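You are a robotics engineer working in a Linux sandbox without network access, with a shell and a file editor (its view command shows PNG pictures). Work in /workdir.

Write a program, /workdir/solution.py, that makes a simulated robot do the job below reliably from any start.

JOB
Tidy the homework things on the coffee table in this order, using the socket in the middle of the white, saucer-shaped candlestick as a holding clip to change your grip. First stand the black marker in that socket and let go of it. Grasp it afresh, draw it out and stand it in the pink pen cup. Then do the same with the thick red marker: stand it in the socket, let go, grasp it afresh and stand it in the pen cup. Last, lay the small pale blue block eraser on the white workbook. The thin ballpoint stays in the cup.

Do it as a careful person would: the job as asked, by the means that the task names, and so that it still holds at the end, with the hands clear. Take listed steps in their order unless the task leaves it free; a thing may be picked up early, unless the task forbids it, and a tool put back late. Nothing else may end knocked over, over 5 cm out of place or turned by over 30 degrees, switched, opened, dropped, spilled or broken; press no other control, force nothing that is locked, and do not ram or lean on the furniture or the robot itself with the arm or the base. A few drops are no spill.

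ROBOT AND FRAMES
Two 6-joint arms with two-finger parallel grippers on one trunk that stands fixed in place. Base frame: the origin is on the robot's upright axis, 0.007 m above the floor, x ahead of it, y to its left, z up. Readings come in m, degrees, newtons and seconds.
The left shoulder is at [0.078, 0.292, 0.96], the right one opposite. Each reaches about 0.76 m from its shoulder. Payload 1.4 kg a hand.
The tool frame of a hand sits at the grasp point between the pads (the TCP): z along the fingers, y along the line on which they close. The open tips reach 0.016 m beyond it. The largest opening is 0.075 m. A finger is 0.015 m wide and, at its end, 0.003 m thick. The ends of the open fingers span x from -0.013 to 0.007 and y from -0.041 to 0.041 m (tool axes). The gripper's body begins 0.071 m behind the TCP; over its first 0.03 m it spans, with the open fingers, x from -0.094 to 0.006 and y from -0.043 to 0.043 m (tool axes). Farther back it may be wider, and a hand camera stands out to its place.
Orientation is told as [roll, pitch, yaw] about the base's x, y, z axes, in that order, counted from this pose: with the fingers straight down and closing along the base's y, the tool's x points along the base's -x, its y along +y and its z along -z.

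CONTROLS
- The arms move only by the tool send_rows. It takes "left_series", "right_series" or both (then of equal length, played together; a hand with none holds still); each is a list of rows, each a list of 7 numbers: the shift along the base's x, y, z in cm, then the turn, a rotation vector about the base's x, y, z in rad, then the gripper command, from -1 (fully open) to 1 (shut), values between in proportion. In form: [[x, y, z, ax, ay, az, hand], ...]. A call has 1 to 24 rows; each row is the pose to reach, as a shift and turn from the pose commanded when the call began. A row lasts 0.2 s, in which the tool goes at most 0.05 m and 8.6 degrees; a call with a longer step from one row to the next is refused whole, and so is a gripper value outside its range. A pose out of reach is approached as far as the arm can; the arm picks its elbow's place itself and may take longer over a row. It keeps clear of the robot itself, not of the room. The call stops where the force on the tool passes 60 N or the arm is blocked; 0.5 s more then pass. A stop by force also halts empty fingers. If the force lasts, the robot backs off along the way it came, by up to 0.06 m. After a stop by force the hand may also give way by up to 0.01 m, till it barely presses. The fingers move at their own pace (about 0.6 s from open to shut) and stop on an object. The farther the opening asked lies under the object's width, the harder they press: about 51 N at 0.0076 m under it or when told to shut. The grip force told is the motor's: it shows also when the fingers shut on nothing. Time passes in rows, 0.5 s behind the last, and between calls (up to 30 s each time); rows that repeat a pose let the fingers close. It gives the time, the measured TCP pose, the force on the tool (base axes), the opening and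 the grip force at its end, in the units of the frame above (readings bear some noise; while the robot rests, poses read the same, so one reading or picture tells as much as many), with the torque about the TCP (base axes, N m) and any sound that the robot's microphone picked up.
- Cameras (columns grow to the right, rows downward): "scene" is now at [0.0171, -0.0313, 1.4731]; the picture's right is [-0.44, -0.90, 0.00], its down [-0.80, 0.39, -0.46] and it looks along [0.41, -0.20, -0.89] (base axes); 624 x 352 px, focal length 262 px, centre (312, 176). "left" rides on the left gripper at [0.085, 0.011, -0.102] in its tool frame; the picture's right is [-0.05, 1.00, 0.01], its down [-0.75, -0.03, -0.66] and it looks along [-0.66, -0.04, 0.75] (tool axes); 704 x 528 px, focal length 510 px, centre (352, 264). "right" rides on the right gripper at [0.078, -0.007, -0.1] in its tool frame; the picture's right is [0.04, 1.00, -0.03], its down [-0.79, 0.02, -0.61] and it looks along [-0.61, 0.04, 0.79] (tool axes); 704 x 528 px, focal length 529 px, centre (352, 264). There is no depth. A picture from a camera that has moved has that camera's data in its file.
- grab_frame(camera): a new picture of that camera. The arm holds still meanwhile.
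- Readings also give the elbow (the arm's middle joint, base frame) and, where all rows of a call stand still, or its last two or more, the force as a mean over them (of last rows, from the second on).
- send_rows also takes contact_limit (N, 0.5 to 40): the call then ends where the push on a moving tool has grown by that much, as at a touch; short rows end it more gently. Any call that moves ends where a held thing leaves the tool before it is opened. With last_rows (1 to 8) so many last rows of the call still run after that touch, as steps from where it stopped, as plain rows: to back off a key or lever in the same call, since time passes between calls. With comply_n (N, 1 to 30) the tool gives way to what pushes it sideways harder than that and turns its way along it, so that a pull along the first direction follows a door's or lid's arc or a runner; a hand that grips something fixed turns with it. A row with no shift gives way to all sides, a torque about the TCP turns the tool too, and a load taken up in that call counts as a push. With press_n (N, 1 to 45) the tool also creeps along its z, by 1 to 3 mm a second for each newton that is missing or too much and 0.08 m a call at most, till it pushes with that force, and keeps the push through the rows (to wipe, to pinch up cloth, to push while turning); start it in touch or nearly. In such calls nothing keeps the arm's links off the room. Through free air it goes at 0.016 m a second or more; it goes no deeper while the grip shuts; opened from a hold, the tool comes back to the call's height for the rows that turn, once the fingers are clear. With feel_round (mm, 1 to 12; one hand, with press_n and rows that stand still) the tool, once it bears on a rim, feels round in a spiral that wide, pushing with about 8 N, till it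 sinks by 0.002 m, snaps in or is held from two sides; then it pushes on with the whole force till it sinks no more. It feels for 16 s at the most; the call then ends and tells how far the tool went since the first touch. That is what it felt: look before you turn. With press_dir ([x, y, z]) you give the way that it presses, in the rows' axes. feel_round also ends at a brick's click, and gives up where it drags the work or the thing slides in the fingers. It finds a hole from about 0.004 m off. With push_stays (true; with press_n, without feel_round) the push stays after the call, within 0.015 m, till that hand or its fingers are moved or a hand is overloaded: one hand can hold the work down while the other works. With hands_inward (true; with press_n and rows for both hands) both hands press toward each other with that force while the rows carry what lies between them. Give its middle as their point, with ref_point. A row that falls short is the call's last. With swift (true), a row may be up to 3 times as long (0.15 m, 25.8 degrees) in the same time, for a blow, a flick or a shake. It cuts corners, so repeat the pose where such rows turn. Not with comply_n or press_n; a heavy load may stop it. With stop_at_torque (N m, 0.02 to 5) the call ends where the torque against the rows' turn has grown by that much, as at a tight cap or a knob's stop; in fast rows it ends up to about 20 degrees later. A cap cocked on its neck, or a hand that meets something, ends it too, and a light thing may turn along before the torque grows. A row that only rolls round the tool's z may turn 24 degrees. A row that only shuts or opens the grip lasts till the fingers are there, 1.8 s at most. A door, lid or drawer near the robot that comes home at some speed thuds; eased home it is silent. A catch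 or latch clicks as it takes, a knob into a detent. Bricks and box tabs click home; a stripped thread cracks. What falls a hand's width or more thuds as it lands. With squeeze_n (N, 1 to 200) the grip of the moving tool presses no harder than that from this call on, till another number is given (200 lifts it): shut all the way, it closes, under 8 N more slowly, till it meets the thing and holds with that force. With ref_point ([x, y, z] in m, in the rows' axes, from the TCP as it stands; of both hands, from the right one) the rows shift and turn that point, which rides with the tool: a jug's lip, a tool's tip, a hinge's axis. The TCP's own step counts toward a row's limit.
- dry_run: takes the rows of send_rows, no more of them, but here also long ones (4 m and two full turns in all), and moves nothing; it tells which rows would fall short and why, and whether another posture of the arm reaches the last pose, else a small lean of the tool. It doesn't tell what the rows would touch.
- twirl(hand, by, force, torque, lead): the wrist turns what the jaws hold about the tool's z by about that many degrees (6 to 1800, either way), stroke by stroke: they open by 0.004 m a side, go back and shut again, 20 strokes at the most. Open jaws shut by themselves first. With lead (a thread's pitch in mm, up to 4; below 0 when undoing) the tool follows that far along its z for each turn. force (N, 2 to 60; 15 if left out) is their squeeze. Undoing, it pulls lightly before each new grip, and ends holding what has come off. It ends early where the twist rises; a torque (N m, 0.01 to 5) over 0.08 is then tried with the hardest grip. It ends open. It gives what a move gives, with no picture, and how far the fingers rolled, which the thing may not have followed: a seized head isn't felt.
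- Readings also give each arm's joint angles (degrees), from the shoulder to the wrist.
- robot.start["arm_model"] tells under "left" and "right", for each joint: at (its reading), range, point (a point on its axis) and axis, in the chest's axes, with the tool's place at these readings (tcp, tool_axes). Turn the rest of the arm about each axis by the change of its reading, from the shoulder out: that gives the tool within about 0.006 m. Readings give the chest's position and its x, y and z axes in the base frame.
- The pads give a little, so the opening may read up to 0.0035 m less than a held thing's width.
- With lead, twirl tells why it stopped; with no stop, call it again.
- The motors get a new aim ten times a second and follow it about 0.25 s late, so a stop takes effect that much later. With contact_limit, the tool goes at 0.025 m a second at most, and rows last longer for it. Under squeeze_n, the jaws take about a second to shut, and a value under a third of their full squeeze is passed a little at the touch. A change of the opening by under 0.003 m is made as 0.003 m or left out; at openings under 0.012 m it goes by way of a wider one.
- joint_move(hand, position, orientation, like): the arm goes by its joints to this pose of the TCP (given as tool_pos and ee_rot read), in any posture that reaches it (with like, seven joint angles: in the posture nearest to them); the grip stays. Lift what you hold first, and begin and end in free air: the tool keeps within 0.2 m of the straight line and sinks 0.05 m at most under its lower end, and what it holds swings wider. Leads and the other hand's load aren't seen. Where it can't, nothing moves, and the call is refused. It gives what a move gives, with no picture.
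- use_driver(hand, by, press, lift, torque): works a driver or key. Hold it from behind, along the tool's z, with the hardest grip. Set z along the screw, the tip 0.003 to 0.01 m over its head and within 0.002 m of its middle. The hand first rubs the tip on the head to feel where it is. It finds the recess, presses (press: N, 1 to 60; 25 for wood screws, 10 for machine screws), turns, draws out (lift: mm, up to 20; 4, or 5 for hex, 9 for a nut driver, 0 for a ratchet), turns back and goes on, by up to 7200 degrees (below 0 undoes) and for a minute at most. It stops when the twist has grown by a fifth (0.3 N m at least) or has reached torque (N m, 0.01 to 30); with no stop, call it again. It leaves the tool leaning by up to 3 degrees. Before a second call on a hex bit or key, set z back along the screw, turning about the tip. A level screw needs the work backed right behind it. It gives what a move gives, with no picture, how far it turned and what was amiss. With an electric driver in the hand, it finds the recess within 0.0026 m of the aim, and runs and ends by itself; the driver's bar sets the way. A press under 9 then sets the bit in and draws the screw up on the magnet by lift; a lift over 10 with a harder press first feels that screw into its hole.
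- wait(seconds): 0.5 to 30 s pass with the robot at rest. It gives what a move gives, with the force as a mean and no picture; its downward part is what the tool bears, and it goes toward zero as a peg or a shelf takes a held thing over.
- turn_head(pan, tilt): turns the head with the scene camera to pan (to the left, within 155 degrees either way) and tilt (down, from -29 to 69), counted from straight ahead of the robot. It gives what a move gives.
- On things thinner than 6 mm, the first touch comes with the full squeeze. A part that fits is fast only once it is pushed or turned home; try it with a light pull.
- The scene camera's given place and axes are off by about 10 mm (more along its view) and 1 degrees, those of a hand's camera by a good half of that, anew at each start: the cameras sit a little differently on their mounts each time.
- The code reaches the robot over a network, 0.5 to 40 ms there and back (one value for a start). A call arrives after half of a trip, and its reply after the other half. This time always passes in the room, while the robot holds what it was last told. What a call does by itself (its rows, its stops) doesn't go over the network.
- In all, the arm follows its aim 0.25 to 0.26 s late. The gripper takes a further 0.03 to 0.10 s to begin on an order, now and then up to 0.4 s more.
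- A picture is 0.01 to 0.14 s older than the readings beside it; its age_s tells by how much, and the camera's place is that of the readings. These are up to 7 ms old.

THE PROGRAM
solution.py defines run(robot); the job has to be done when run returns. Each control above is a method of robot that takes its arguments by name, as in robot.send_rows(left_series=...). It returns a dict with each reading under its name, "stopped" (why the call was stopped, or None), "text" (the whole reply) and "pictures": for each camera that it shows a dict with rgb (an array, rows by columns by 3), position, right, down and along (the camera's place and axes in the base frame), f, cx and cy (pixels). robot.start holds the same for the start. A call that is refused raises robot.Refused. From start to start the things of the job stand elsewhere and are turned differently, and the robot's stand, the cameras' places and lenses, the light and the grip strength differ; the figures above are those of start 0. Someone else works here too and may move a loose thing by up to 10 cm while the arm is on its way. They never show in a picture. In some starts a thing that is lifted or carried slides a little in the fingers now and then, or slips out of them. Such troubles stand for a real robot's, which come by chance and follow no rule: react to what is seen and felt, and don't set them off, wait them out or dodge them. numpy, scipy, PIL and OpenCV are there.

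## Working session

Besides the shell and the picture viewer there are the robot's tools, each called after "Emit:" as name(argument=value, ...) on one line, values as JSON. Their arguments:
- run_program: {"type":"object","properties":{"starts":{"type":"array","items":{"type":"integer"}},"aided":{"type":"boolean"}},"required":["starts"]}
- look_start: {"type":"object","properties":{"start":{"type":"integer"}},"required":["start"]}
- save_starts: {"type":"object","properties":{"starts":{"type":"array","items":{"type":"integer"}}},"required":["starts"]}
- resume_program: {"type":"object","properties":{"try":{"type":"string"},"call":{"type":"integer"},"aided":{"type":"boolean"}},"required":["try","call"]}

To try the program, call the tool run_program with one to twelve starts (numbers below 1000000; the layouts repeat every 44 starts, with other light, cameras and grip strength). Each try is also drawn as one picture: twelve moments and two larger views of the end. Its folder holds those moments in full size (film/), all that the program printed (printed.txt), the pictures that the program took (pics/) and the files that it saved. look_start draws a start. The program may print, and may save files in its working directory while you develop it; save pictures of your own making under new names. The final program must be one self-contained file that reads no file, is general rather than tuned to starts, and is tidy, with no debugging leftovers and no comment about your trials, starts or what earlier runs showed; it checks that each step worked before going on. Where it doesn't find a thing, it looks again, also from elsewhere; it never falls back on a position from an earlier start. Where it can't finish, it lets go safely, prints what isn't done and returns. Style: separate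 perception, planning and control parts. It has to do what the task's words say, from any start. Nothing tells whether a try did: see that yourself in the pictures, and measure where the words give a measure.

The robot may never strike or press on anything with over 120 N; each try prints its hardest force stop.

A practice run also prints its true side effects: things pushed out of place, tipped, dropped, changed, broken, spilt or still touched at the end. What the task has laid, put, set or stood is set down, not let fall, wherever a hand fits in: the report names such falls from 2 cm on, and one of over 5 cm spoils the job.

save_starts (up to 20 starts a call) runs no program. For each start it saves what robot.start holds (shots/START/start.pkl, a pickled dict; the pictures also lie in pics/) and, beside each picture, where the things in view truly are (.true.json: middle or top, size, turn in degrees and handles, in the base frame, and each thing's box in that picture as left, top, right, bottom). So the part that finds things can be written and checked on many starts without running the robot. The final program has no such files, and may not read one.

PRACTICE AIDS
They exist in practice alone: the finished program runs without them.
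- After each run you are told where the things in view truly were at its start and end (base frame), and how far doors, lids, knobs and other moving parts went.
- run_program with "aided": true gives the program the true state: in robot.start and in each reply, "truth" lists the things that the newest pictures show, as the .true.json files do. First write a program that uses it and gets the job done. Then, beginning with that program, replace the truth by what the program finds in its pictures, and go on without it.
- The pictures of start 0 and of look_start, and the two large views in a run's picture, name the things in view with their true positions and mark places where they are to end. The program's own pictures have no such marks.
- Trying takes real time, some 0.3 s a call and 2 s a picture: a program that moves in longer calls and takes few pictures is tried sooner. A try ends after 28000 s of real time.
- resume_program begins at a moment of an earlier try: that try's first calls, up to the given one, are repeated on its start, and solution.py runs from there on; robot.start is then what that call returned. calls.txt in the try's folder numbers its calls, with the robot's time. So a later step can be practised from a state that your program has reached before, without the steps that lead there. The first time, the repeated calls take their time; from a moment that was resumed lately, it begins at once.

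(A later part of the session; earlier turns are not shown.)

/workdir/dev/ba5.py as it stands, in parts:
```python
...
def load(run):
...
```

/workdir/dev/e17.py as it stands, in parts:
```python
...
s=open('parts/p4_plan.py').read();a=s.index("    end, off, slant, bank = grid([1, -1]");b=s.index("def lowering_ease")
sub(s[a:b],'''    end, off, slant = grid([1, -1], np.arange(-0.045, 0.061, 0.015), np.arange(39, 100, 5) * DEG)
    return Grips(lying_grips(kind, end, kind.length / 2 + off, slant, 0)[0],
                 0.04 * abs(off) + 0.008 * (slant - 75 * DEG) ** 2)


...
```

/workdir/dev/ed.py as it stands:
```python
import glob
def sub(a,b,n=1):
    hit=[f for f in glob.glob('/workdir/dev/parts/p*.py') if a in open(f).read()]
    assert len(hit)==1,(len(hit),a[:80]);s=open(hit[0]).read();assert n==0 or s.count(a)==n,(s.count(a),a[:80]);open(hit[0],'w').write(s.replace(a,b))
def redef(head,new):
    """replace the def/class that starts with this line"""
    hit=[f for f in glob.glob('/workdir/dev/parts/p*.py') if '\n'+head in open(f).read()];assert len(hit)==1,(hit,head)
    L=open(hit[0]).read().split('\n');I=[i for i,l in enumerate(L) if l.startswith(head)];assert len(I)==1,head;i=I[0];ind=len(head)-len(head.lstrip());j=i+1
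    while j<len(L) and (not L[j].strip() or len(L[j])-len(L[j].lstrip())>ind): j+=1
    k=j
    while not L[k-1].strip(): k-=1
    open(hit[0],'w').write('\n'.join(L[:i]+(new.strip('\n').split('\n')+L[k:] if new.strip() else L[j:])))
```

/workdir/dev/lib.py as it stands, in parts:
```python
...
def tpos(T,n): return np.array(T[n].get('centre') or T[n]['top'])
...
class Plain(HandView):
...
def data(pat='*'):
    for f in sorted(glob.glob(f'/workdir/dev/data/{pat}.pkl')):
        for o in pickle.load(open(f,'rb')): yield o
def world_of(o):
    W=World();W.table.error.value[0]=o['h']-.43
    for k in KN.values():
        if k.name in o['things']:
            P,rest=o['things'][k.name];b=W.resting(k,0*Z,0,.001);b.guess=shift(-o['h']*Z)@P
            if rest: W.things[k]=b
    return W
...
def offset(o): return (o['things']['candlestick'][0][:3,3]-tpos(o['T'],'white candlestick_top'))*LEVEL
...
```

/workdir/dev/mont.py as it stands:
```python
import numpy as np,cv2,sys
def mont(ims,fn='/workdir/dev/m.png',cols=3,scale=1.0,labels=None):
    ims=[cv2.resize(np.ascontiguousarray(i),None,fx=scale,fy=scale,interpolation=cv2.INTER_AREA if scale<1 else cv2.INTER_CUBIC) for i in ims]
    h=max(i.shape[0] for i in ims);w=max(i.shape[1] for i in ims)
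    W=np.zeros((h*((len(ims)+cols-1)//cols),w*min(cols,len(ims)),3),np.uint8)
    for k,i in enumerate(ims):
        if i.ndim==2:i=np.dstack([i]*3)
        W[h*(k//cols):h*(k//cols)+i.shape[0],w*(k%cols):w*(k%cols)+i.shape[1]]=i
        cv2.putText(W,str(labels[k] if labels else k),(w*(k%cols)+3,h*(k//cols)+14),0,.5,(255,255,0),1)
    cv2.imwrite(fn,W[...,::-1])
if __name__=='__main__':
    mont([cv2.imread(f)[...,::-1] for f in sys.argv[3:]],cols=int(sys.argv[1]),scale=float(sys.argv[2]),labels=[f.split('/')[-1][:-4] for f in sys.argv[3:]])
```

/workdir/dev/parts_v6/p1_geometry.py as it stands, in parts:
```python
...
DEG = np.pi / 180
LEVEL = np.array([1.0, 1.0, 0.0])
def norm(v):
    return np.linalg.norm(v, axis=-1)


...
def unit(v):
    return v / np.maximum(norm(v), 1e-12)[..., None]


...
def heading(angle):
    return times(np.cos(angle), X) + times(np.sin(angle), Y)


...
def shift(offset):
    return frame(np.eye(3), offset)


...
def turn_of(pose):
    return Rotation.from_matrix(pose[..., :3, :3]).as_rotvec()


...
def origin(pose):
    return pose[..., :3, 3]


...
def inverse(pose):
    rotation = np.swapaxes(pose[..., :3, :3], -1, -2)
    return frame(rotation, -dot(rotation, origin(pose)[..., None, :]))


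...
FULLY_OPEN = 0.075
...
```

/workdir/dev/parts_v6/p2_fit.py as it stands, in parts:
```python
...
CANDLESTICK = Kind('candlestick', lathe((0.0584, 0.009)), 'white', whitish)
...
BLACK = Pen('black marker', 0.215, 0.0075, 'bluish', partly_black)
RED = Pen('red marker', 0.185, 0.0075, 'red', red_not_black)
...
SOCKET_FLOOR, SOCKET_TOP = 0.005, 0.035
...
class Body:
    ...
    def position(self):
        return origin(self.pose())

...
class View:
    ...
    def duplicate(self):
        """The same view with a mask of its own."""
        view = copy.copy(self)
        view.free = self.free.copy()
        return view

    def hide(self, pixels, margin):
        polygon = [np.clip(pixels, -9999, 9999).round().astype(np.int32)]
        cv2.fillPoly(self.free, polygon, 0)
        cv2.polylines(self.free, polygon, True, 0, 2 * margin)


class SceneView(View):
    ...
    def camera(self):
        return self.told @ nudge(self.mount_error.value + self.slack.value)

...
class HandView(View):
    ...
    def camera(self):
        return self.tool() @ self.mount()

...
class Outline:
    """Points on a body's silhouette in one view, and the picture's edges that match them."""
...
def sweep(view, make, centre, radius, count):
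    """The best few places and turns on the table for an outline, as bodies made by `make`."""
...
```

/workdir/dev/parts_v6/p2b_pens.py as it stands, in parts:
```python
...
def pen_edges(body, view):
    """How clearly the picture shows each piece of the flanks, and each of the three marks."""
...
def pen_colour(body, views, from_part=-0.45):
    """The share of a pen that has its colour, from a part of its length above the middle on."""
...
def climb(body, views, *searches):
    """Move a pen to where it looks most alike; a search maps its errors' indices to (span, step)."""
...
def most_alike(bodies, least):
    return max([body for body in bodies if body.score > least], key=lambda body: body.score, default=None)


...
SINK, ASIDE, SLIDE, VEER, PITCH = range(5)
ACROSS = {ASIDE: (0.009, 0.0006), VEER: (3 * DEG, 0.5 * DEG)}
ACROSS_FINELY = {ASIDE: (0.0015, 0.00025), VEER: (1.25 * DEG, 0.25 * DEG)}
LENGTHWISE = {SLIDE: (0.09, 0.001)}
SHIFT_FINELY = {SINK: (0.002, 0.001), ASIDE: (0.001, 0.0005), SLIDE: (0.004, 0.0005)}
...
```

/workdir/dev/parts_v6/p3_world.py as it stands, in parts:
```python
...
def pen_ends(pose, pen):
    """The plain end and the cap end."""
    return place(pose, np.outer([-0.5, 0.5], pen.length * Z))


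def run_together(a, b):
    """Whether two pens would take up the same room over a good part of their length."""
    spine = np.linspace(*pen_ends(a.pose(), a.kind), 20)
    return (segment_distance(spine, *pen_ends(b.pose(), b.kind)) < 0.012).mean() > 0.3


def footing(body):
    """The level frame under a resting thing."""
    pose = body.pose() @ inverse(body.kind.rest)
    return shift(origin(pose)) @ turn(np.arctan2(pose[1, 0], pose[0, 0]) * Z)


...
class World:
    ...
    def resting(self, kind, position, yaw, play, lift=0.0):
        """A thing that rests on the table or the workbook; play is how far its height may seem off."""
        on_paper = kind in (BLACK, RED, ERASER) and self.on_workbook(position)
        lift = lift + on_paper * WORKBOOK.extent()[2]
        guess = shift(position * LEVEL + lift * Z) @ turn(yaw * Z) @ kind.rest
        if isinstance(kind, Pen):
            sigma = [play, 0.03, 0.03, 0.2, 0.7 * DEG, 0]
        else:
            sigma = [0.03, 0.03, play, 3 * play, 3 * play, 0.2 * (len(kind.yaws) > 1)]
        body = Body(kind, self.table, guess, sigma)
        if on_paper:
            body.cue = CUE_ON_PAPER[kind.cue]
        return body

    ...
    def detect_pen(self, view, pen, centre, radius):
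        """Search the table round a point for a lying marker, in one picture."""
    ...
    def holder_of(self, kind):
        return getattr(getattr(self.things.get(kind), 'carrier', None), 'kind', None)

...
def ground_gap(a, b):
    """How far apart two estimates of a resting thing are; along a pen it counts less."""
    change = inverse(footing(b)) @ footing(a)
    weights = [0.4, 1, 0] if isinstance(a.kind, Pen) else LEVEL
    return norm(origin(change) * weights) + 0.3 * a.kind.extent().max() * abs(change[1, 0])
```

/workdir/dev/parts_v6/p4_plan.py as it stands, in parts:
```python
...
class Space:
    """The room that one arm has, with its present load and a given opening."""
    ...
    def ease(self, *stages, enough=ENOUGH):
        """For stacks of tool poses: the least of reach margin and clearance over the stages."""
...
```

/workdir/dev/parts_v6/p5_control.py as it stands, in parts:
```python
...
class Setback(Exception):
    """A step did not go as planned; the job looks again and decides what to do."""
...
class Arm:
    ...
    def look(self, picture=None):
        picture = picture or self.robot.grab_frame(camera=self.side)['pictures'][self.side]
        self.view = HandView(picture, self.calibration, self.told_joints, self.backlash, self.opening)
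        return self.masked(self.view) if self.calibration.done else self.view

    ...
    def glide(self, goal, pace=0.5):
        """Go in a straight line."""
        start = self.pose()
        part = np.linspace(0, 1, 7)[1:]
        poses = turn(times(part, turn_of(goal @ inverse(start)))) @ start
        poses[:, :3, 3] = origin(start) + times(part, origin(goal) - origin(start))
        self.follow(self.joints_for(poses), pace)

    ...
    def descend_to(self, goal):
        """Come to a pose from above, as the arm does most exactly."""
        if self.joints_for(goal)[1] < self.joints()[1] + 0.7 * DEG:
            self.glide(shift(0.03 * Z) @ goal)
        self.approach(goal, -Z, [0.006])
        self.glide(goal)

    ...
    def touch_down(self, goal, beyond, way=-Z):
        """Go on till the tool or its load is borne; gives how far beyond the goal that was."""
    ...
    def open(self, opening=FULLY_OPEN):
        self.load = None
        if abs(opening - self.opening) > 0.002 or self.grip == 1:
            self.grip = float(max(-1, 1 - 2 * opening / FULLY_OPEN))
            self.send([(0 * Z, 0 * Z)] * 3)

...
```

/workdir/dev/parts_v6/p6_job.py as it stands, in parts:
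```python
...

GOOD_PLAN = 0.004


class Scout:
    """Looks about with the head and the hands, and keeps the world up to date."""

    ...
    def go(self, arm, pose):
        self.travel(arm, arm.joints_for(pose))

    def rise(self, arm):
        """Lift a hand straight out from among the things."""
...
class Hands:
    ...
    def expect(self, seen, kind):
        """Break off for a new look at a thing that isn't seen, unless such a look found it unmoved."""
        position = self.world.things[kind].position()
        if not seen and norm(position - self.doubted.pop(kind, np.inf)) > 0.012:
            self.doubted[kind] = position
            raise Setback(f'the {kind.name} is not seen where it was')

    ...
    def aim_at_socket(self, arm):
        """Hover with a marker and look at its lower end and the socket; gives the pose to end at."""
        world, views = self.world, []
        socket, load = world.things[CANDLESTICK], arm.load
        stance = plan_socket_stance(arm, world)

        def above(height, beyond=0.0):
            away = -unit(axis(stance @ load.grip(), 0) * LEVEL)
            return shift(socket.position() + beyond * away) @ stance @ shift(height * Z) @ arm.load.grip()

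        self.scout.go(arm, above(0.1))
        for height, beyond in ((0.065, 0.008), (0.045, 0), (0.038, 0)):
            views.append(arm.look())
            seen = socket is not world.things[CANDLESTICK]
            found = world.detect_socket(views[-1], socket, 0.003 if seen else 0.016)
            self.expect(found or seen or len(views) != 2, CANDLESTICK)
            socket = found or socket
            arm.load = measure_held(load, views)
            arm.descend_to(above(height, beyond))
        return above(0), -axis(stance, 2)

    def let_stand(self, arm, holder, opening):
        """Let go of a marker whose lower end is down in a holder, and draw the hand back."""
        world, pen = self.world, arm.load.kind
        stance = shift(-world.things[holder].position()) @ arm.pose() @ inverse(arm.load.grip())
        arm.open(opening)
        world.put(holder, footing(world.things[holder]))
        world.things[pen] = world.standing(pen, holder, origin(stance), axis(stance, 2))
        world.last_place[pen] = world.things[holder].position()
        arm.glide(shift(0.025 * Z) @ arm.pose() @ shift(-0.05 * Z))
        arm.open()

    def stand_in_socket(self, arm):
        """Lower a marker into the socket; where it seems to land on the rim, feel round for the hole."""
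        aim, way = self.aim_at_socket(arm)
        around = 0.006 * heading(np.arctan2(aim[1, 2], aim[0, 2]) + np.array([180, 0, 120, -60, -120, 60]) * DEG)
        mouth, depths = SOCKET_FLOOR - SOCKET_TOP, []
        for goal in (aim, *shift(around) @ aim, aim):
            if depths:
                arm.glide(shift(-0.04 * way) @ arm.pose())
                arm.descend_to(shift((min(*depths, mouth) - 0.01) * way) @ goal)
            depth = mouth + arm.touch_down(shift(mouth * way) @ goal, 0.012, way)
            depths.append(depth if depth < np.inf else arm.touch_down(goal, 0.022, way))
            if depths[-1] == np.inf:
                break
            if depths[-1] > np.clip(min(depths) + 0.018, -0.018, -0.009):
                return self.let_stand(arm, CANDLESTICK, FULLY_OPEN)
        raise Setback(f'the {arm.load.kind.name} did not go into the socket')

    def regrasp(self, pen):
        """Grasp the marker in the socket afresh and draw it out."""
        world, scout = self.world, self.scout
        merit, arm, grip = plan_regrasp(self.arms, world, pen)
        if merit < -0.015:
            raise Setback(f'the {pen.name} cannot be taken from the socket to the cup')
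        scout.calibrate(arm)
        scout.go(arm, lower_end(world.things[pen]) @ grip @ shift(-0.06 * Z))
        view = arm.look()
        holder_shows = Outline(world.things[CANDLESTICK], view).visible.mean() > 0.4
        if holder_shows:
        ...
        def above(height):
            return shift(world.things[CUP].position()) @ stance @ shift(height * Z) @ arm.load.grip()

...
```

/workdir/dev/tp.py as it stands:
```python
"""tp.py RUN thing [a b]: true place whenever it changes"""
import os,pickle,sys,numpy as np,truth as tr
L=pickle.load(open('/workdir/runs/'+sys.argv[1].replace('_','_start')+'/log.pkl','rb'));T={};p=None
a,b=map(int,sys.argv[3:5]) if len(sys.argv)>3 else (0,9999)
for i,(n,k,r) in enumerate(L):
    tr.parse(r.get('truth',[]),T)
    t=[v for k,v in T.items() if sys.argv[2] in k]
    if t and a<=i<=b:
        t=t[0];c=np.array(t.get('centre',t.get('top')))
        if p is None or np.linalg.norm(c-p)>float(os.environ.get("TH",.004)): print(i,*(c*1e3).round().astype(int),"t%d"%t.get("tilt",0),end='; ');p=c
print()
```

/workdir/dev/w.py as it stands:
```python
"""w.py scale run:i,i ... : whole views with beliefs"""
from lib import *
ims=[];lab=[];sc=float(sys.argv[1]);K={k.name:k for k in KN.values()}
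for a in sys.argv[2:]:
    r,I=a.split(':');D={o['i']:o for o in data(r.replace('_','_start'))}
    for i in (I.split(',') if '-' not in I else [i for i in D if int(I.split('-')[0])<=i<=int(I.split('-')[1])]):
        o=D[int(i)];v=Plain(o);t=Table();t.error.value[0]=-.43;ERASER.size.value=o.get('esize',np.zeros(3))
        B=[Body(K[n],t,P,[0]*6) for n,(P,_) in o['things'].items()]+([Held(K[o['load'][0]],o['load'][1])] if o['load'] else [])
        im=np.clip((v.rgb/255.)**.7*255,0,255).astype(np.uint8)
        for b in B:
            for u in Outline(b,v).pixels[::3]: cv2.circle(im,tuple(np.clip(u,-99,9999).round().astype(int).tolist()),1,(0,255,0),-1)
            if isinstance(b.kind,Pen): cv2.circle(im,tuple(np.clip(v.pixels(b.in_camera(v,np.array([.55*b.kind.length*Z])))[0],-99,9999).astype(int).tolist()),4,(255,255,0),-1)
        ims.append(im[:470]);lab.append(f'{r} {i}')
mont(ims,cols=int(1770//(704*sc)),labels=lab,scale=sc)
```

```bash
cd /workdir/dev && export OMP_NUM_THREADS=1 && cat > e23.py <<'E'
from ed import *
redef('    def stand_in_socket(self, arm):','''
    def stand_in_socket(self, arm):
        """Lower a marker into the socket; if it lands on the rim, feel round for the hole."""
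        aim, way = self.aim_at_socket(arm)
        mouth, depths = SOCKET_FLOOR - SOCKET_TOP, []

        def sinks_at(offset):
            goal = shift(offset) @ aim
            if depths:
                arm.glide(shift(-0.04 * way) @ arm.pose())
                arm.descend_to(shift((min(*depths, mouth) - 0.01) * way) @ goal)
            depth = mouth + arm.touch_down(shift(mouth * way) @ goal, 0.012, way)
            depths.append(depth if depth < np.inf else arm.touch_down(goal, 0.022, way))
            if depths[-1] == np.inf:
                raise Setback(f'the {arm.load.kind.name} did not meet the candlestick')
            return depths[-1] > np.clip(min(depths) + 0.018, -0.018, -0.009)

        def hole_at(distance, angle):
            """Beside the socket a marker sinks too, but only the hole has a rim beyond it."""
            outward = heading(np.arctan2(aim[1, 2], aim[0, 2]) + angle * DEG)
            return (sinks_at(distance * outward) and not sinks_at((distance + 0.011) * outward)
                    and sinks_at(distance * outward))

        if not sinks_at(0 * X) and not any(itertools.starmap(hole_at, FEELING_ROUND)):
            raise Setback(f'the {arm.load.kind.name} did not go into the socket')
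        self.let_stand(arm, CANDLESTICK, FULLY_OPEN)
''')
sub("GOOD_PLAN = 0.004\n","""GOOD_PLAN = 0.004
# Where to feel for the socket: (distance, degrees from the way that the fingers point).
FEELING_ROUND = [(0.006, 180), (0.006, 0), (0.012, 180), (0.006, 120), (0.006, -120),
                 (0.006, 60), (0.006, -60), (0.012, 0)]
""")
sub("""        self.scout.go(arm, above(0.1))
        for height, beyond in ((0.065, 0.008), (0.045, 0), (0.038, 0)):
""","""        asides = shift(0.05 * heading(np.arange(6) * 60 * DEG)) @ above(0.1)
        for pose in asides[np.argsort(-Space(arm, world).ease(asides, enough=0.05))[:3]]:
            self.scout.go(arm, pose)
            views.append(arm.look())
        self.scout.go(arm, above(0.1))
        for stage, (height, beyond) in enumerate(((0.065, 0.008), (0.045, 0), (0.038, 0))):
""")
sub("self.expect(found or seen or len(views) != 2, CANDLESTICK)","self.expect(found or seen or stage != 1, CANDLESTICK)")
sub('''"""Hover with a marker and look at its lower end and the socket; gives the pose to end at."""''','''"""Look at a held marker against several grounds, then over the socket; gives the pose to end at."""''')
sub("""        arm.glide(shift(0.025 * Z) @ arm.pose() @ shift(-0.05 * Z))
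        arm.open()
""","""        arm.glide(shift(0.025 * Z) @ arm.pose() @ shift(-0.05 * Z))
        self.scout.rise(arm)
        arm.open()
""")
sub("""            if isinstance(kind, Pen):
                found.append((*pen_ends(pose, kind), kind.radius))
""","""            if self.holder_of(kind) is CANDLESTICK and not body.score:  # not yet seen, it may lean any way
                found.append((*[origin(pose) + 0.01 * Z] * 2, 0.53 * kind.length))
            elif isinstance(kind, Pen):
                found.append((*pen_ends(pose, kind), kind.radius))
""")
E
python3 e23.py; sed -n '/^ 5[89] /,/^ 9[0-9] /p' ../runs/022_start621/trace.txt | grep -v "check("; python3 tp.py 022_621 black 40 100; python3 w.py 0.5 022_621:59-92
```

```text
 59   track_pen(black marker) -> False
 60  advance_marker(black marker) !! the black marker is not to be found
 60   locate(black marker) !! the black marker is not to be found
 60    find(black marker) -> False
 62      detect_pen(black marker [0.32 0.06 0.43] 0.1200) -> None
 62      detect_pen(red marker [0.32 0.04 0.43] 0.1200) -> red marker:0.78
 64      detect_pen(black marker [0.32 0.06 0.42] 0.2000) -> black marker:0.49
 66      detect_pen(black marker [0.41 0.08 0.43] 0.1200) -> None
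 66      detect_pen(red marker [0.32 0.04 0.43] 0.1200) -> red marker:0.73
 66     glance(black marker)
 68      detect_pen(black marker [ 0.33 -0.    0.42] 0.2000) -> None
 70      detect_pen(black marker [0.28 0.17 0.42] 0.2000) -> None
 73      detect_pen(black marker [ 0.51 -0.07  0.42] 0.2000) -> None
 76      detect_pen(black marker [0.39 0.32 0.42] 0.2000) -> None
 78      detect_pen(black marker [0.69 0.08 0.42] 0.2000) -> None
 80      detect_pen(black marker [0.63 0.28 0.42] 0.2000) -> None
 80    find_standing(black marker candlestick) -> False
 82      detect(candlestick [0.46 0.29 0.42] 0.1200) -> candlestick:0.83
 84      detect(candlestick [0.46 0.29 0.42] 0.1200) -> candlestick:0.87
 84     detect_standing(black marker candlestick) -> None
 86      detect(candlestick [0.46 0.29 0.42] 0.1200) -> candlestick:0.86
 86     detect_standing(black marker candlestick) -> None
 88      detect(candlestick [0.46 0.29 0.42] 0.1200) -> candlestick:0.86
 88     detect_standing(black marker candlestick) -> None
 88  advance_marker(black marker) -> False
 88   locate(black marker)
 88    find(black marker) -> True
40 325 62 429 t90; 58 412 80 429 t90; 
```

View /workdir/dev/m.png

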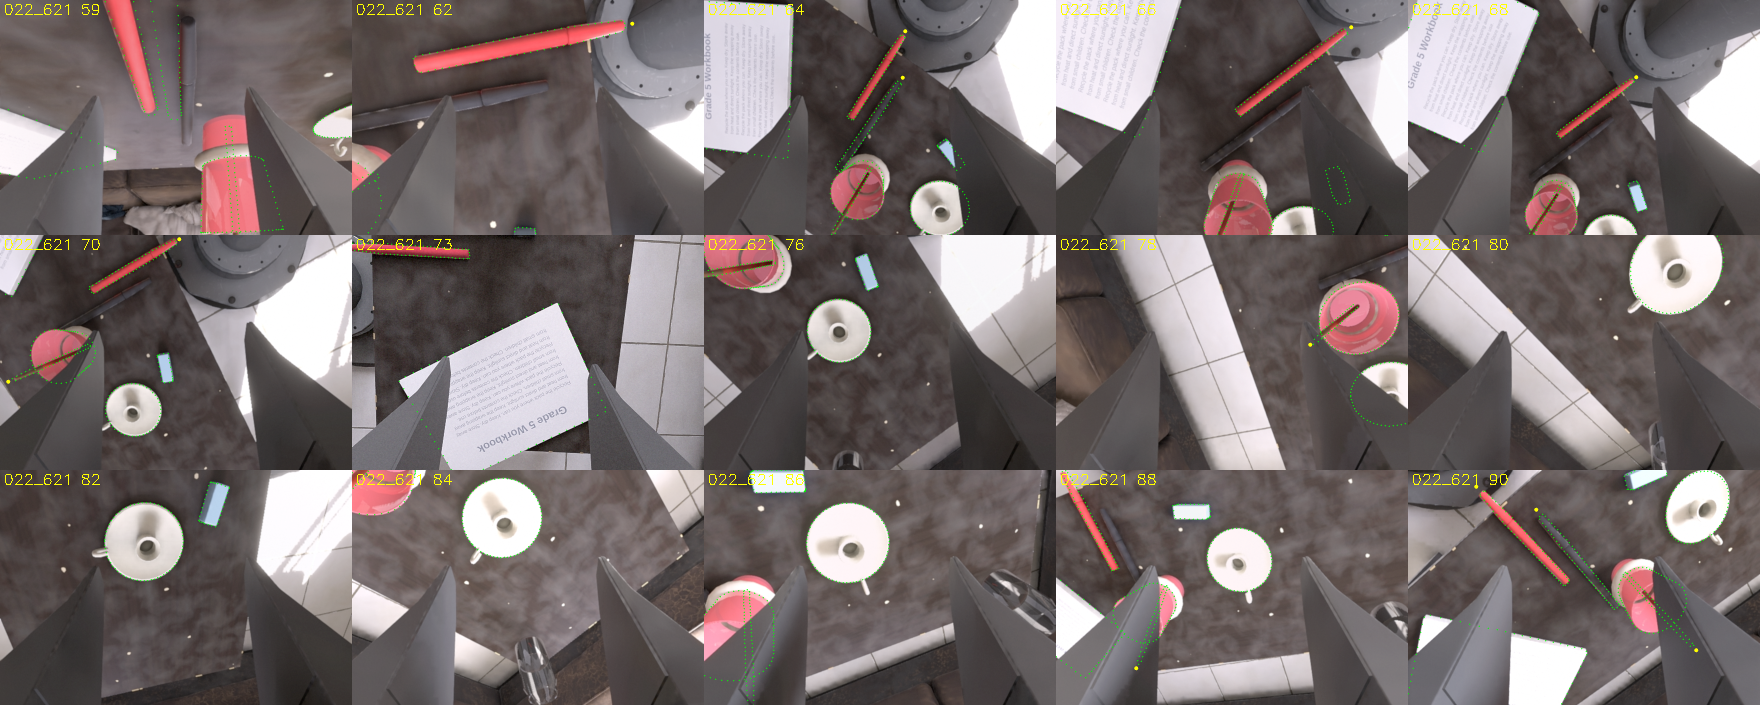

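```bash
cd /workdir/dev && export OMP_NUM_THREADS=1 && cat t_lie.py; cat > t_l2.py <<'E'
from lib import *
n=0;miss=[]
for o in data(sys.argv[1]):
    t=o['T'].get('black')
    if not t or t.get('tilt',0)<85 or not o['done'] or o['load'] or 'candlestick' not in o['things']: continue
    W=world_of(o);v=Plain(o);p=tpos(o['T'],'black')+offset(o);b=W.resting(BLACK,p,np.radians(t['yaw']-90),.003)
    vis=Outline(b,v).visible.mean();d=origin(v.camera())-p
    if vis<.75 or unit(d)[2]<.75: continue
    W.things.pop(BLACK,None);f=W.detect_pen(v,BLACK,p,.12);n+=1
    if f and norm((f.position()-p)*LEVEL)<.015: continue
    c=climb(b,[v],ACROSS,ACROSS_FINELY,SHIFT_FINELY,SHIFT_FINELY);G=sweep(v,lambda at,yaw:W.resting(BLACK,at,yaw,.003),p,.12,10)
    print(o['run'][1:3]+'_'+o['run'][9:],o['i'],'wrong %.2f'%f.score if f else 'none','d%.2f v%.2f'%(norm(d),vis),'%.2f col%.2f'%(c.score,pen_colour(c,[v])),*pen_edges(c,v),'sweep %.0f'%(1e3*min(ground_gap(g,c) for g in G)))
print(n)
E
(python3 t_l2.py '022*' > /tmp/a.txt & python3 t_l2.py '020*' > /tmp/b.txt; wait); cat /tmp/a.txt /tmp/b.txt
```

```text
from lib import *
import re,collections
C=collections.Counter()
for f in sorted(glob.glob(f'data/{sys.argv[1]}.pkl')):
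    r=f[5:-4];D={o['i']:o for o in data(r)}
    for l in open(f'../runs/{r}/trace.txt'):
        m=re.match(r' *(\d+) +detect_pen\((\w+) marker \[(.*)\] (\S+)\)',l)
        if not m or int(m[1]) not in D: continue
        o=D[int(m[1])];k=KN[m[2]];W=world_of(o);W.things.pop(k,None);v=Plain(o)
        if m[2] not in o['T']: continue
        t=tpos(o['T'],m[2])+offset(o);tb=W.resting(k,t,(o['T'][m[2]]['yaw']-90)*DEG,.001)
        vis=Outline(tb,v).visible.mean()>.7 and o['T'][m[2]].get('tilt',0)>80
        b=W.detect_pen(v,k,np.array(m[3].split(),float),float(m[4]))
        res='none' if not b else 'true' if norm((b.position()-t)*LEVEL)<.012 else 'false'
        C[m[2],bool(vis),res]+=1
        if res=='false' or vis and res=='none': print(r.replace('start',''),m[1],m[2],res,*(['%.2f %.0f'%(b.score,1e3*norm((b.position()-t)*LEVEL))] if b else []),end='; ')
print(dict(C))
22_440 53 wrong 0.64 d0.50 v0.89 0.62 col0.94 [0.7 0.8 0.7 0.8 0.7 0.8 0.5 0.8] [0.7 0.7 nan] sweep 4
22_440 65 none d0.28 v1.00 0.66 col0.25 [0.8 0.7 0.8 0.9 0.7 0.9 0.6 0.6] [0.8 0.3 0.8] sweep 7
22_485 25 wrong 0.49 d0.44 v1.00 0.62 col1.00 [0.7 0.6 0.9 0.8 0.9 0.8 0.8 0.7] [0.7 0.4 0.4] sweep 8
22_485 38 wrong 0.48 d0.27 v1.00 0.70 col1.00 [0.9 0.8 0.9 0.9 0.9 0.9 0.8 0.7] [0.6 0.5 0.7] sweep 9
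22_485 48 none d0.24 v1.00 0.63 col1.00 [0.9 0.8 0.9 0.8 0.9 0.8 0.8 0.8] [0.6 0.3 0.5] sweep 8
22_621 50 none d0.47 v1.00 0.36 col0.88 [0.5 0.7 0.7 0.9 0.6 0.9 0.6 0.7] [0.  0.5 0.2] sweep 11
22_621 52 none d0.45 v1.00 0.44 col1.00 [0.7 0.7 0.7 0.8 0.7 0.7 0.5 0.5] [0.6 0.  0.7] sweep 4
22_621 66 none d0.40 v0.90 0.45 col0.94 [0.7 0.7 0.7 0.5 0.6 0.5 0.5 0.6] [0.4 0.3 0.3] sweep 1
22_621 68 none d0.52 v1.00 0.46 col1.00 [0.7 0.6 0.6 0.4 0.6 0.5 0.5 0.7] [0.4 0.4 0.3] sweep 2
22_621 70 none d0.53 v1.00 0.41 col1.00 [0.3 0.6 0.7 0.7 0.7 0.6 0.6 0.7] [0.1 0.4 0.5] sweep 2
22_712 47 wrong 0.53 d0.23 v1.00 0.47 col1.00 [0.8 0.8 0.7 0.8 0.7 0.8 0.5 0.7] [0.7 0.  0.6] sweep 2
22_712 51 wrong 0.58 d0.25 v1.00 0.52 col1.00 [0.8 0.8 0.7 0.8 0.7 0.8 0.5 0.6] [0.6 0.1 0.6] sweep 2
22_848 21 none d0.52 v0.98 0.40 col0.88 [0.4 0.7 0.7 0.8 0.6 0.7 0.5 0.8] [0.1 0.4 0.4] sweep 5
22_894 47 wrong 0.51 d0.51 v1.00 0.49 col1.00 [0.8 0.7 0.8 0.7 0.8 0.7 0.4 0.4] [0.4 0.2 0.6] sweep 10
91
20_34 65 none d0.19 v0.79 0.59 col0.88 [0.7 0.8 0.8 0.8 0.8 0.8 nan nan] [0.8 0.8 nan] sweep 16
20_41 48 none d0.25 v1.00 0.67 col1.00 [0.8 0.8 0.8 0.8 0.7 0.7 0.8 0.8] [0.6 0.4 0.9] sweep 62
20_42 20 wrong 0.50 d0.35 v0.79 0.49 col0.88 [0.7 0.7 0.7 0.7 0.6 0.8 nan nan] [0.8 0.4 nan] sweep 2
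20_51 15 none d0.48 v0.86 0.46 col0.94 [0.6 0.8 0.7 0.8 0.7 0.6 0.3 0.5] [0.6 0.2 nan] sweep 3
20_61 37 none d0.24 v1.00 0.63 col1.00 [0.9 0.8 0.9 0.8 0.8 0.8 0.7 0.7] [0.7 0.3 0.5] sweep 16
20_61 47 none d0.27 v0.98 0.72 col1.00 [0.8 0.8 0.9 0.8 0.9 0.8 0.7 0.6] [0.7 0.6 0.6] sweep 16
20_78 66 none d0.26 v1.00 0.30 col1.00 [0.7 0.7 0.7 0.8 0.6 0.8 0.5 0.8] [0.2 0.  0.2] sweep 15
20_78 70 none d0.26 v0.95 0.54 col1.00 [0.7 0.7 0.8 0.7 0.7 0.8 0.7 0.8] [0.2 0.3 0.8] sweep 15
88
```

```bash
cd /workdir/dev && export OMP_NUM_THREADS=1 && cat > t_l3.py <<'E'
from lib import *
WIDE={ASIDE:(0.02,0.0008),VEER:(3*DEG,0.6*DEG)}
def det(W,v,p,cues,steps,hide=False,n=10):
    G=[];u=v
    if hide and RED in W.things: u=v.duplicate();u.hide(Outline(W.things[RED],v).pixels,4)
    for cue in cues:
        def make(at,yaw):
            b=W.resting(BLACK,at,yaw,.003);b.cue=cue;return b
        G+=sweep(u,make,p,.12,n)
    F=[climb(W.resting(BLACK,origin(b),turn_of(b)[2]+fl,.003),[v],*steps) for b in map(footing,G) for fl in(0,np.pi)]
    F=[b for b in F if pen_colour(b,[v])>.55 and not(RED in W.things and run_together(b,W.things[RED]))]
    return most_alike(F,0)
S0=(ACROSS_FINELY,LENGTHWISE,ACROSS,LENGTHWISE,ACROSS_FINELY,SHIFT_FINELY)
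S1=(WIDE,LENGTHWISE,ACROSS,LENGTHWISE,ACROSS_FINELY,SHIFT_FINELY)
S2=(ACROSS,LENGTHWISE,ACROSS,LENGTHWISE,ACROSS_FINELY,SHIFT_FINELY)
VAR={'now':(['bluish'],S0),'hide':(['bluish'],S0,True),'hideS2':(['bluish'],S2,True),'3cue':(['bluish','dark','white'],S0,True,6)}
R=[]
for n,o in enumerate(itertools.chain(data('01[689]*'),data('02[02]*'))):
    t=o['T'].get('black')
    if n%2!=int(sys.argv[1]) or not t or t.get('tilt',0)<85 or not o['done'] or o['load'] or 'candlestick' not in o['things'] or o['i']>200: continue
    W=world_of(o);v=Plain(o);p=tpos(o['T'],'black')+offset(o);b=W.resting(BLACK,p,np.radians(t['yaw']-90),.003)
    vis=Outline(b,v).visible.mean();d=origin(v.camera())-p
    if vis<.75 or unit(d)[2]<.75: continue
    r=dict(run=o['run'],i=o['i'],d=norm(d),vis=vis)
    for k,a in VAR.items():
        t0=time.time();f=det(W,v,p,*a);r[k]=(f.score,*origin(inverse(footing(b))@footing(f))[:2],time.time()-t0) if f else (0,1,1,0)
    R.append(r)
pickle.dump(R,open('/tmp/l3_%s.pkl'%sys.argv[1],'wb'))
E
cat > t_l4.py <<'E'
import pickle,numpy as np
R=sum((pickle.load(open('/tmp/l3_%d.pkl'%k,'rb')) for k in(0,1)),[])
for near in(1,0):
  for k in list(R[0])[4:]:
    A=np.array([r[k] for r in R if (r['d']<.38)==near]);ok=A[:,0]>.48;lat=abs(A[:,2])<.008;L=abs(A[:,1])
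    print('near' if near else 'far ',k,len(A),'good',(ok&lat&(L<.007)).sum(),'7-15',(ok&lat&(L>=.007)&(L<.015)).sum(),'len',(ok&lat&(L>=.015)).sum(),'false',(ok&~lat).sum(),'weak',(~ok&lat).sum(),'none',(~ok&~lat).sum(),'%.1fs'%A[:,3].mean())
E
(timeout 560 python3 t_l3.py 0 & timeout 560 python3 t_l3.py 1; wait); python3 t_l4.py
```

```text
Traceback (most recent call last):
  File "/workdir/dev/t_l4.py", line 2, in <module>
    R=sum((pickle.load(open('/tmp/l3_%d.pkl'%k,'rb')) for k in(0,1)),[])
  File "/workdir/dev/t_l4.py", line 2, in <genexpr>
    R=sum((pickle.load(open('/tmp/l3_%d.pkl'%k,'rb')) for k in(0,1)),[])
                       ~~~~^^^^^^^^^^^^^^^^^^^^^^^^^
FileNotFoundError: [Errno 2] No such file or directory: '/tmp/l3_0.pkl'
```

```bash
cd /workdir/dev && export OMP_NUM_THREADS=1 && (python3 t_l3.py 0 & python3 t_l3.py 1; wait); python3 t_l4.py
```

```text
Still running in the background as job /tmp/bash_jobs.1000/6003e06d3628 (pid 17429).
```

```bash
J=/tmp/bash_jobs.1000/6003e06d3628; ls $J; cat $J/rc 2>/dev/null; cat $J/stdout $J/stderr; pgrep -af t_l3
```

```text
pid
rc
stderr
stdout
waiter
0
near now 184 good 167 7-15 1 len 2 false 3 weak 2 none 9 0.9s
near hide 184 good 175 7-15 3 len 1 false 2 weak 3 none 0 0.9s
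near hideS2 184 good 174 7-15 4 len 1 false 2 weak 3 none 0 1.0s
near 3cue 184 good 175 7-15 4 len 1 false 3 weak 1 none 0 1.8s
far  now 219 good 191 7-15 4 len 4 false 5 weak 14 none 1 0.9s
far  hide 219 good 193 7-15 4 len 5 false 3 weak 13 none 1 0.9s
far  hideS2 219 good 195 7-15 3 len 5 false 3 weak 11 none 2 1.0s
far  3cue 219 good 195 7-15 3 len 4 false 5 weak 11 none 1 1.8s
```

```bash
cd /workdir/dev && ls; wc -l parts/*.py; cat build.sh; grep -n "def detect_pen" -A70 parts/p3_world.py
```

```text
ba
ba.py
ba2.py
ba3.py
ba4.py
ba5.py
ba6.py
ba7.py
base.py
blk.py
box2.py
boxpose.py
build.sh
cols.pkl
data
devtail.py
dump.py
e1.py
e10.py
e11.py
e12.py
e13.py
e14.py
e15.py
e16.py
e17.py
e18.py
e19.py
e2.py
e20.py
e21.py
e22.py
e23.py
e3.py
e4.py
e5.py
e6.py
e7.py
e8.py
e9.py
ed.py
ev.py
feas.py
fin.py
fr.py
fz.py
hv.py
inj1.py
ins.py
kin.py
lay.png
lib.py
lint.py
m0.png
m1.png
m2.png
mont.py
moves.py
o0
o1
o1.txt
ov.py
parts
parts_old
parts_v2
parts_v3
parts_v4
parts_v5
parts_v6
plot.py
pr1.py
pr2.py
pr3.py
probe.pkl
probe_tail.py
prof.py
reach.py
replay.py
s1.py
s2.py
s3.py
s4.py
s5.py
s6.py
sb.py
short.py
shp.py
st.py
steps.py
t13.py
t_balls.py
t_cal.py
t_dev.py
t_e2.py
t_e3.py
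t_er.py
t_err.py
t_ew.py
t_held.py
t_hole.py
t_jump.py
t_l2.py
t_l3.py
t_l4.py
t_lag.py
t_lag2.py
t_land.py
t_lie.py
t_mh.py
t_noise.py
t_pen.py
t_plan.py
t_prof.py
t_prof2.py
t_re.py
t_scene.py
t_seq.py
t_shape.py
t_sock.py
t_stand.py
t_wb.py
t_wb0.py
t_wb2.py
t_wb3.py
t_wb4.py
t_wb5.py
t_wb6.py
t_wb7.py
t_wb8.py
t_x.py
tab.py
take.py
tp.py
tp0.txt
tp0n.txt
tp1.txt
tp1n.txt
tr.sh
truth.py
v.py
v0.pkl
v_0.pkl
v_16.pkl
v_2.pkl
v_23.pkl
w.py
w_0.pkl
w_16.pkl
w_2.pkl
w_23.pkl
z.py
   210 parts/p1_geometry.py
   539 parts/p2_fit.py
   130 parts/p2b_pens.py
   254 parts/p3_world.py
   401 parts/p4_plan.py
   179 parts/p5_control.py
   530 parts/p6_job.py
  2243 total
#!/bin/sh
cd /workdir/dev; cat parts/p*.py > ../solution.py; [ "$1" = final ] || cat devtail.py >> ../solution.py; python3 -c "exec(open('../solution.py').read())"
78:    def detect_pen(self, view, pen, centre, radius):
79-        """Search the table round a point for a lying marker, in one picture."""
80-        guesses = sweep(view, lambda at, yaw: self.resting(pen, at, yaw, 0.003), centre, radius, 10)
81-        found = []
82-        for base in map(footing, guesses + [self.things[pen]] if pen in self.things else guesses):
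83-            for flip in (0, np.pi):
84-                body = self.resting(pen, origin(base), turn_of(base)[2] + flip, 0.003)
85-                found.append(climb(body, [view], ACROSS_FINELY, LENGTHWISE, ACROSS, LENGTHWISE,
86-                                   ACROSS_FINELY, SHIFT_FINELY))
87-        found = [body for body in found if pen_colour(body, [view]) > 0.55]
88-        if pen is BLACK and RED in self.things:
89-            found = [body for body in found if not run_together(body, self.things[RED])]
90-        return most_alike(found, 0.48)
91-
92-    def track_pen(self, view, pen):
93-        """Refine a marker's place sideways from a picture of a part of it; tells whether it is there."""
94-        known = self.things[pen]
95-        body = Body(pen, known.carrier, known.local(), [0.002, 0.002, 0.003, DEG, DEG, 0])
96-        towards = place(inverse(body.pose()), origin(view.camera())[None])[0]
97-        if known.carrier is not self.table:
98-            body.guess = body.guess @ turn(np.arctan2(towards[1], towards[0]) * Z)
99-        climb(body, [view], ACROSS, {SLIDE: (0.012, 0.0006)}, ACROSS_FINELY)
100-        flanks, marks = pen_edges(body, view)
101-        body.error.value[SLIDE] = 0
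102-        there = np.nansum(flanks) > 0.45 * max(2, np.isfinite(flanks).sum()) and not np.all(marks < 0.25)
103-        if there and pen_colour(body, [view]) >= 0.5:
104-            self.things[pen] = body
105-        return self.things[pen] is body
106-
107-    def detect_socket(self, view, known, radius):
108-        """Find the candlestick near a known place by its hole, where little else of it shows."""
109-        x, y, _ = origin(view.camera()) - known.position()
110-        facing = shift(origin(known.local())) @ turn(np.arctan2(y, x) * Z)
111-        found = Body(CANDLESTICK, self.table, facing, [radius / 2, radius / 2, 0, 0, 0, 0])
112-        parts = [found, Body(SOCKET, found, np.eye(4), np.zeros(6))]
113-        outlines = [Outline(part, view) for part in parts]
114-        offsets = np.linspace(-radius, radius, 41)
115-        found.error.value = np.stack(grid(offsets, offsets, 0, 0, 0, 0), -1)
116-        support = sum(outline.support(3).mean(-1) for outline in outlines)
117-        found.error.value = found.error.value[(support - 4 * norm(found.error.value)).argmax()]
118-        fit(parts, [view], [found.error], reaches=(3, 2, 2))
119-        rim, hole = (Outline(part, view) for part in parts)
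120-        view.known_edges.append(hole.pixels)
121-        return found if max(rim.score(), hole.score()) > 0.5 else None
122-
123-    def put(self, kind, base):
124-        """Believe from now on that a thing rests at this footing, whatever was sighted before."""
125-        self.things[kind] = self.resting(kind, origin(base), turn_of(base)[2], 0.001)
126-        for pen in self.pens_in(kind):
127-            pen.carrier = self.things[kind]
128-
129-    def sighted(self, found, view, same_within=0.01):
130-        """Take in a detection; gives how far the thing is from where it was believed to be."""
131-        kind, known = found.kind, self.things.get(found.kind)
132-        gap = ground_gap(found, known) if known else np.inf
133-        self.last_place[kind] = found.position()
134-        if isinstance(kind, Pen):
135-            self.things[kind] = found
136-            return gap
137-        if gap > same_within:
138-            self.put(kind, footing(found))
139-        elif len(kind.yaws) > 1 and dot(axis(footing(found), 0), axis(footing(known), 0)) < 0:
140-            found = reverse(found)
141-        outline, = fit([found], [view], [found.error], reaches=(2.5, 2))
142-        outline.body = self.things[kind]
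143-        outline.weights *= 1.0 if kind is CANDLESTICK else 0.4
144-        self.sightings.append(outline)
145-        return gap
146-
147-    def refine(self):
148-        """Adjust everything to all sightings, and drop those that don't agree with the rest."""
```

```bash
cat /tmp/bash_jobs.1000/6003e06d3628/stdout | tail -30; cat /workdir/dev/ed.py; cat /workdir/dev/t_l4.py
```

```text
near now 184 good 167 7-15 1 len 2 false 3 weak 2 none 9 0.9s
near hide 184 good 175 7-15 3 len 1 false 2 weak 3 none 0 0.9s
near hideS2 184 good 174 7-15 4 len 1 false 2 weak 3 none 0 1.0s
near 3cue 184 good 175 7-15 4 len 1 false 3 weak 1 none 0 1.8s
far  now 219 good 191 7-15 4 len 4 false 5 weak 14 none 1 0.9s
far  hide 219 good 193 7-15 4 len 5 false 3 weak 13 none 1 0.9s
far  hideS2 219 good 195 7-15 3 len 5 false 3 weak 11 none 2 1.0s
far  3cue 219 good 195 7-15 3 len 4 false 5 weak 11 none 1 1.8s
import glob
def sub(a,b,n=1):
    hit=[f for f in glob.glob('/workdir/dev/parts/p*.py') if a in open(f).read()]
    assert len(hit)==1,(len(hit),a[:80]);s=open(hit[0]).read();assert n==0 or s.count(a)==n,(s.count(a),a[:80]);open(hit[0],'w').write(s.replace(a,b))
def redef(head,new):
    """replace the def/class that starts with this line"""
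    hit=[f for f in glob.glob('/workdir/dev/parts/p*.py') if '\n'+head in open(f).read()];assert len(hit)==1,(hit,head)
    L=open(hit[0]).read().split('\n');I=[i for i,l in enumerate(L) if l.startswith(head)];assert len(I)==1,head;i=I[0];ind=len(head)-len(head.lstrip());j=i+1
    while j<len(L) and (not L[j].strip() or len(L[j])-len(L[j].lstrip())>ind): j+=1
    k=j
    while not L[k-1].strip(): k-=1
    open(hit[0],'w').write('\n'.join(L[:i]+(new.strip('\n').split('\n')+L[k:] if new.strip() else L[j:])))
import pickle,numpy as np
R=sum((pickle.load(open('/tmp/l3_%d.pkl'%k,'rb')) for k in(0,1)),[])
for near in(1,0):
  for k in list(R[0])[4:]:
    A=np.array([r[k] for r in R if (r['d']<.38)==near]);ok=A[:,0]>.48;lat=abs(A[:,2])<.008;L=abs(A[:,1])
    print('near' if near else 'far ',k,len(A),'good',(ok&lat&(L<.007)).sum(),'7-15',(ok&lat&(L>=.007)&(L<.015)).sum(),'len',(ok&lat&(L>=.015)).sum(),'false',(ok&~lat).sum(),'weak',(~ok&lat).sum(),'none',(~ok&~lat).sum(),'%.1fs'%A[:,3].mean())
```

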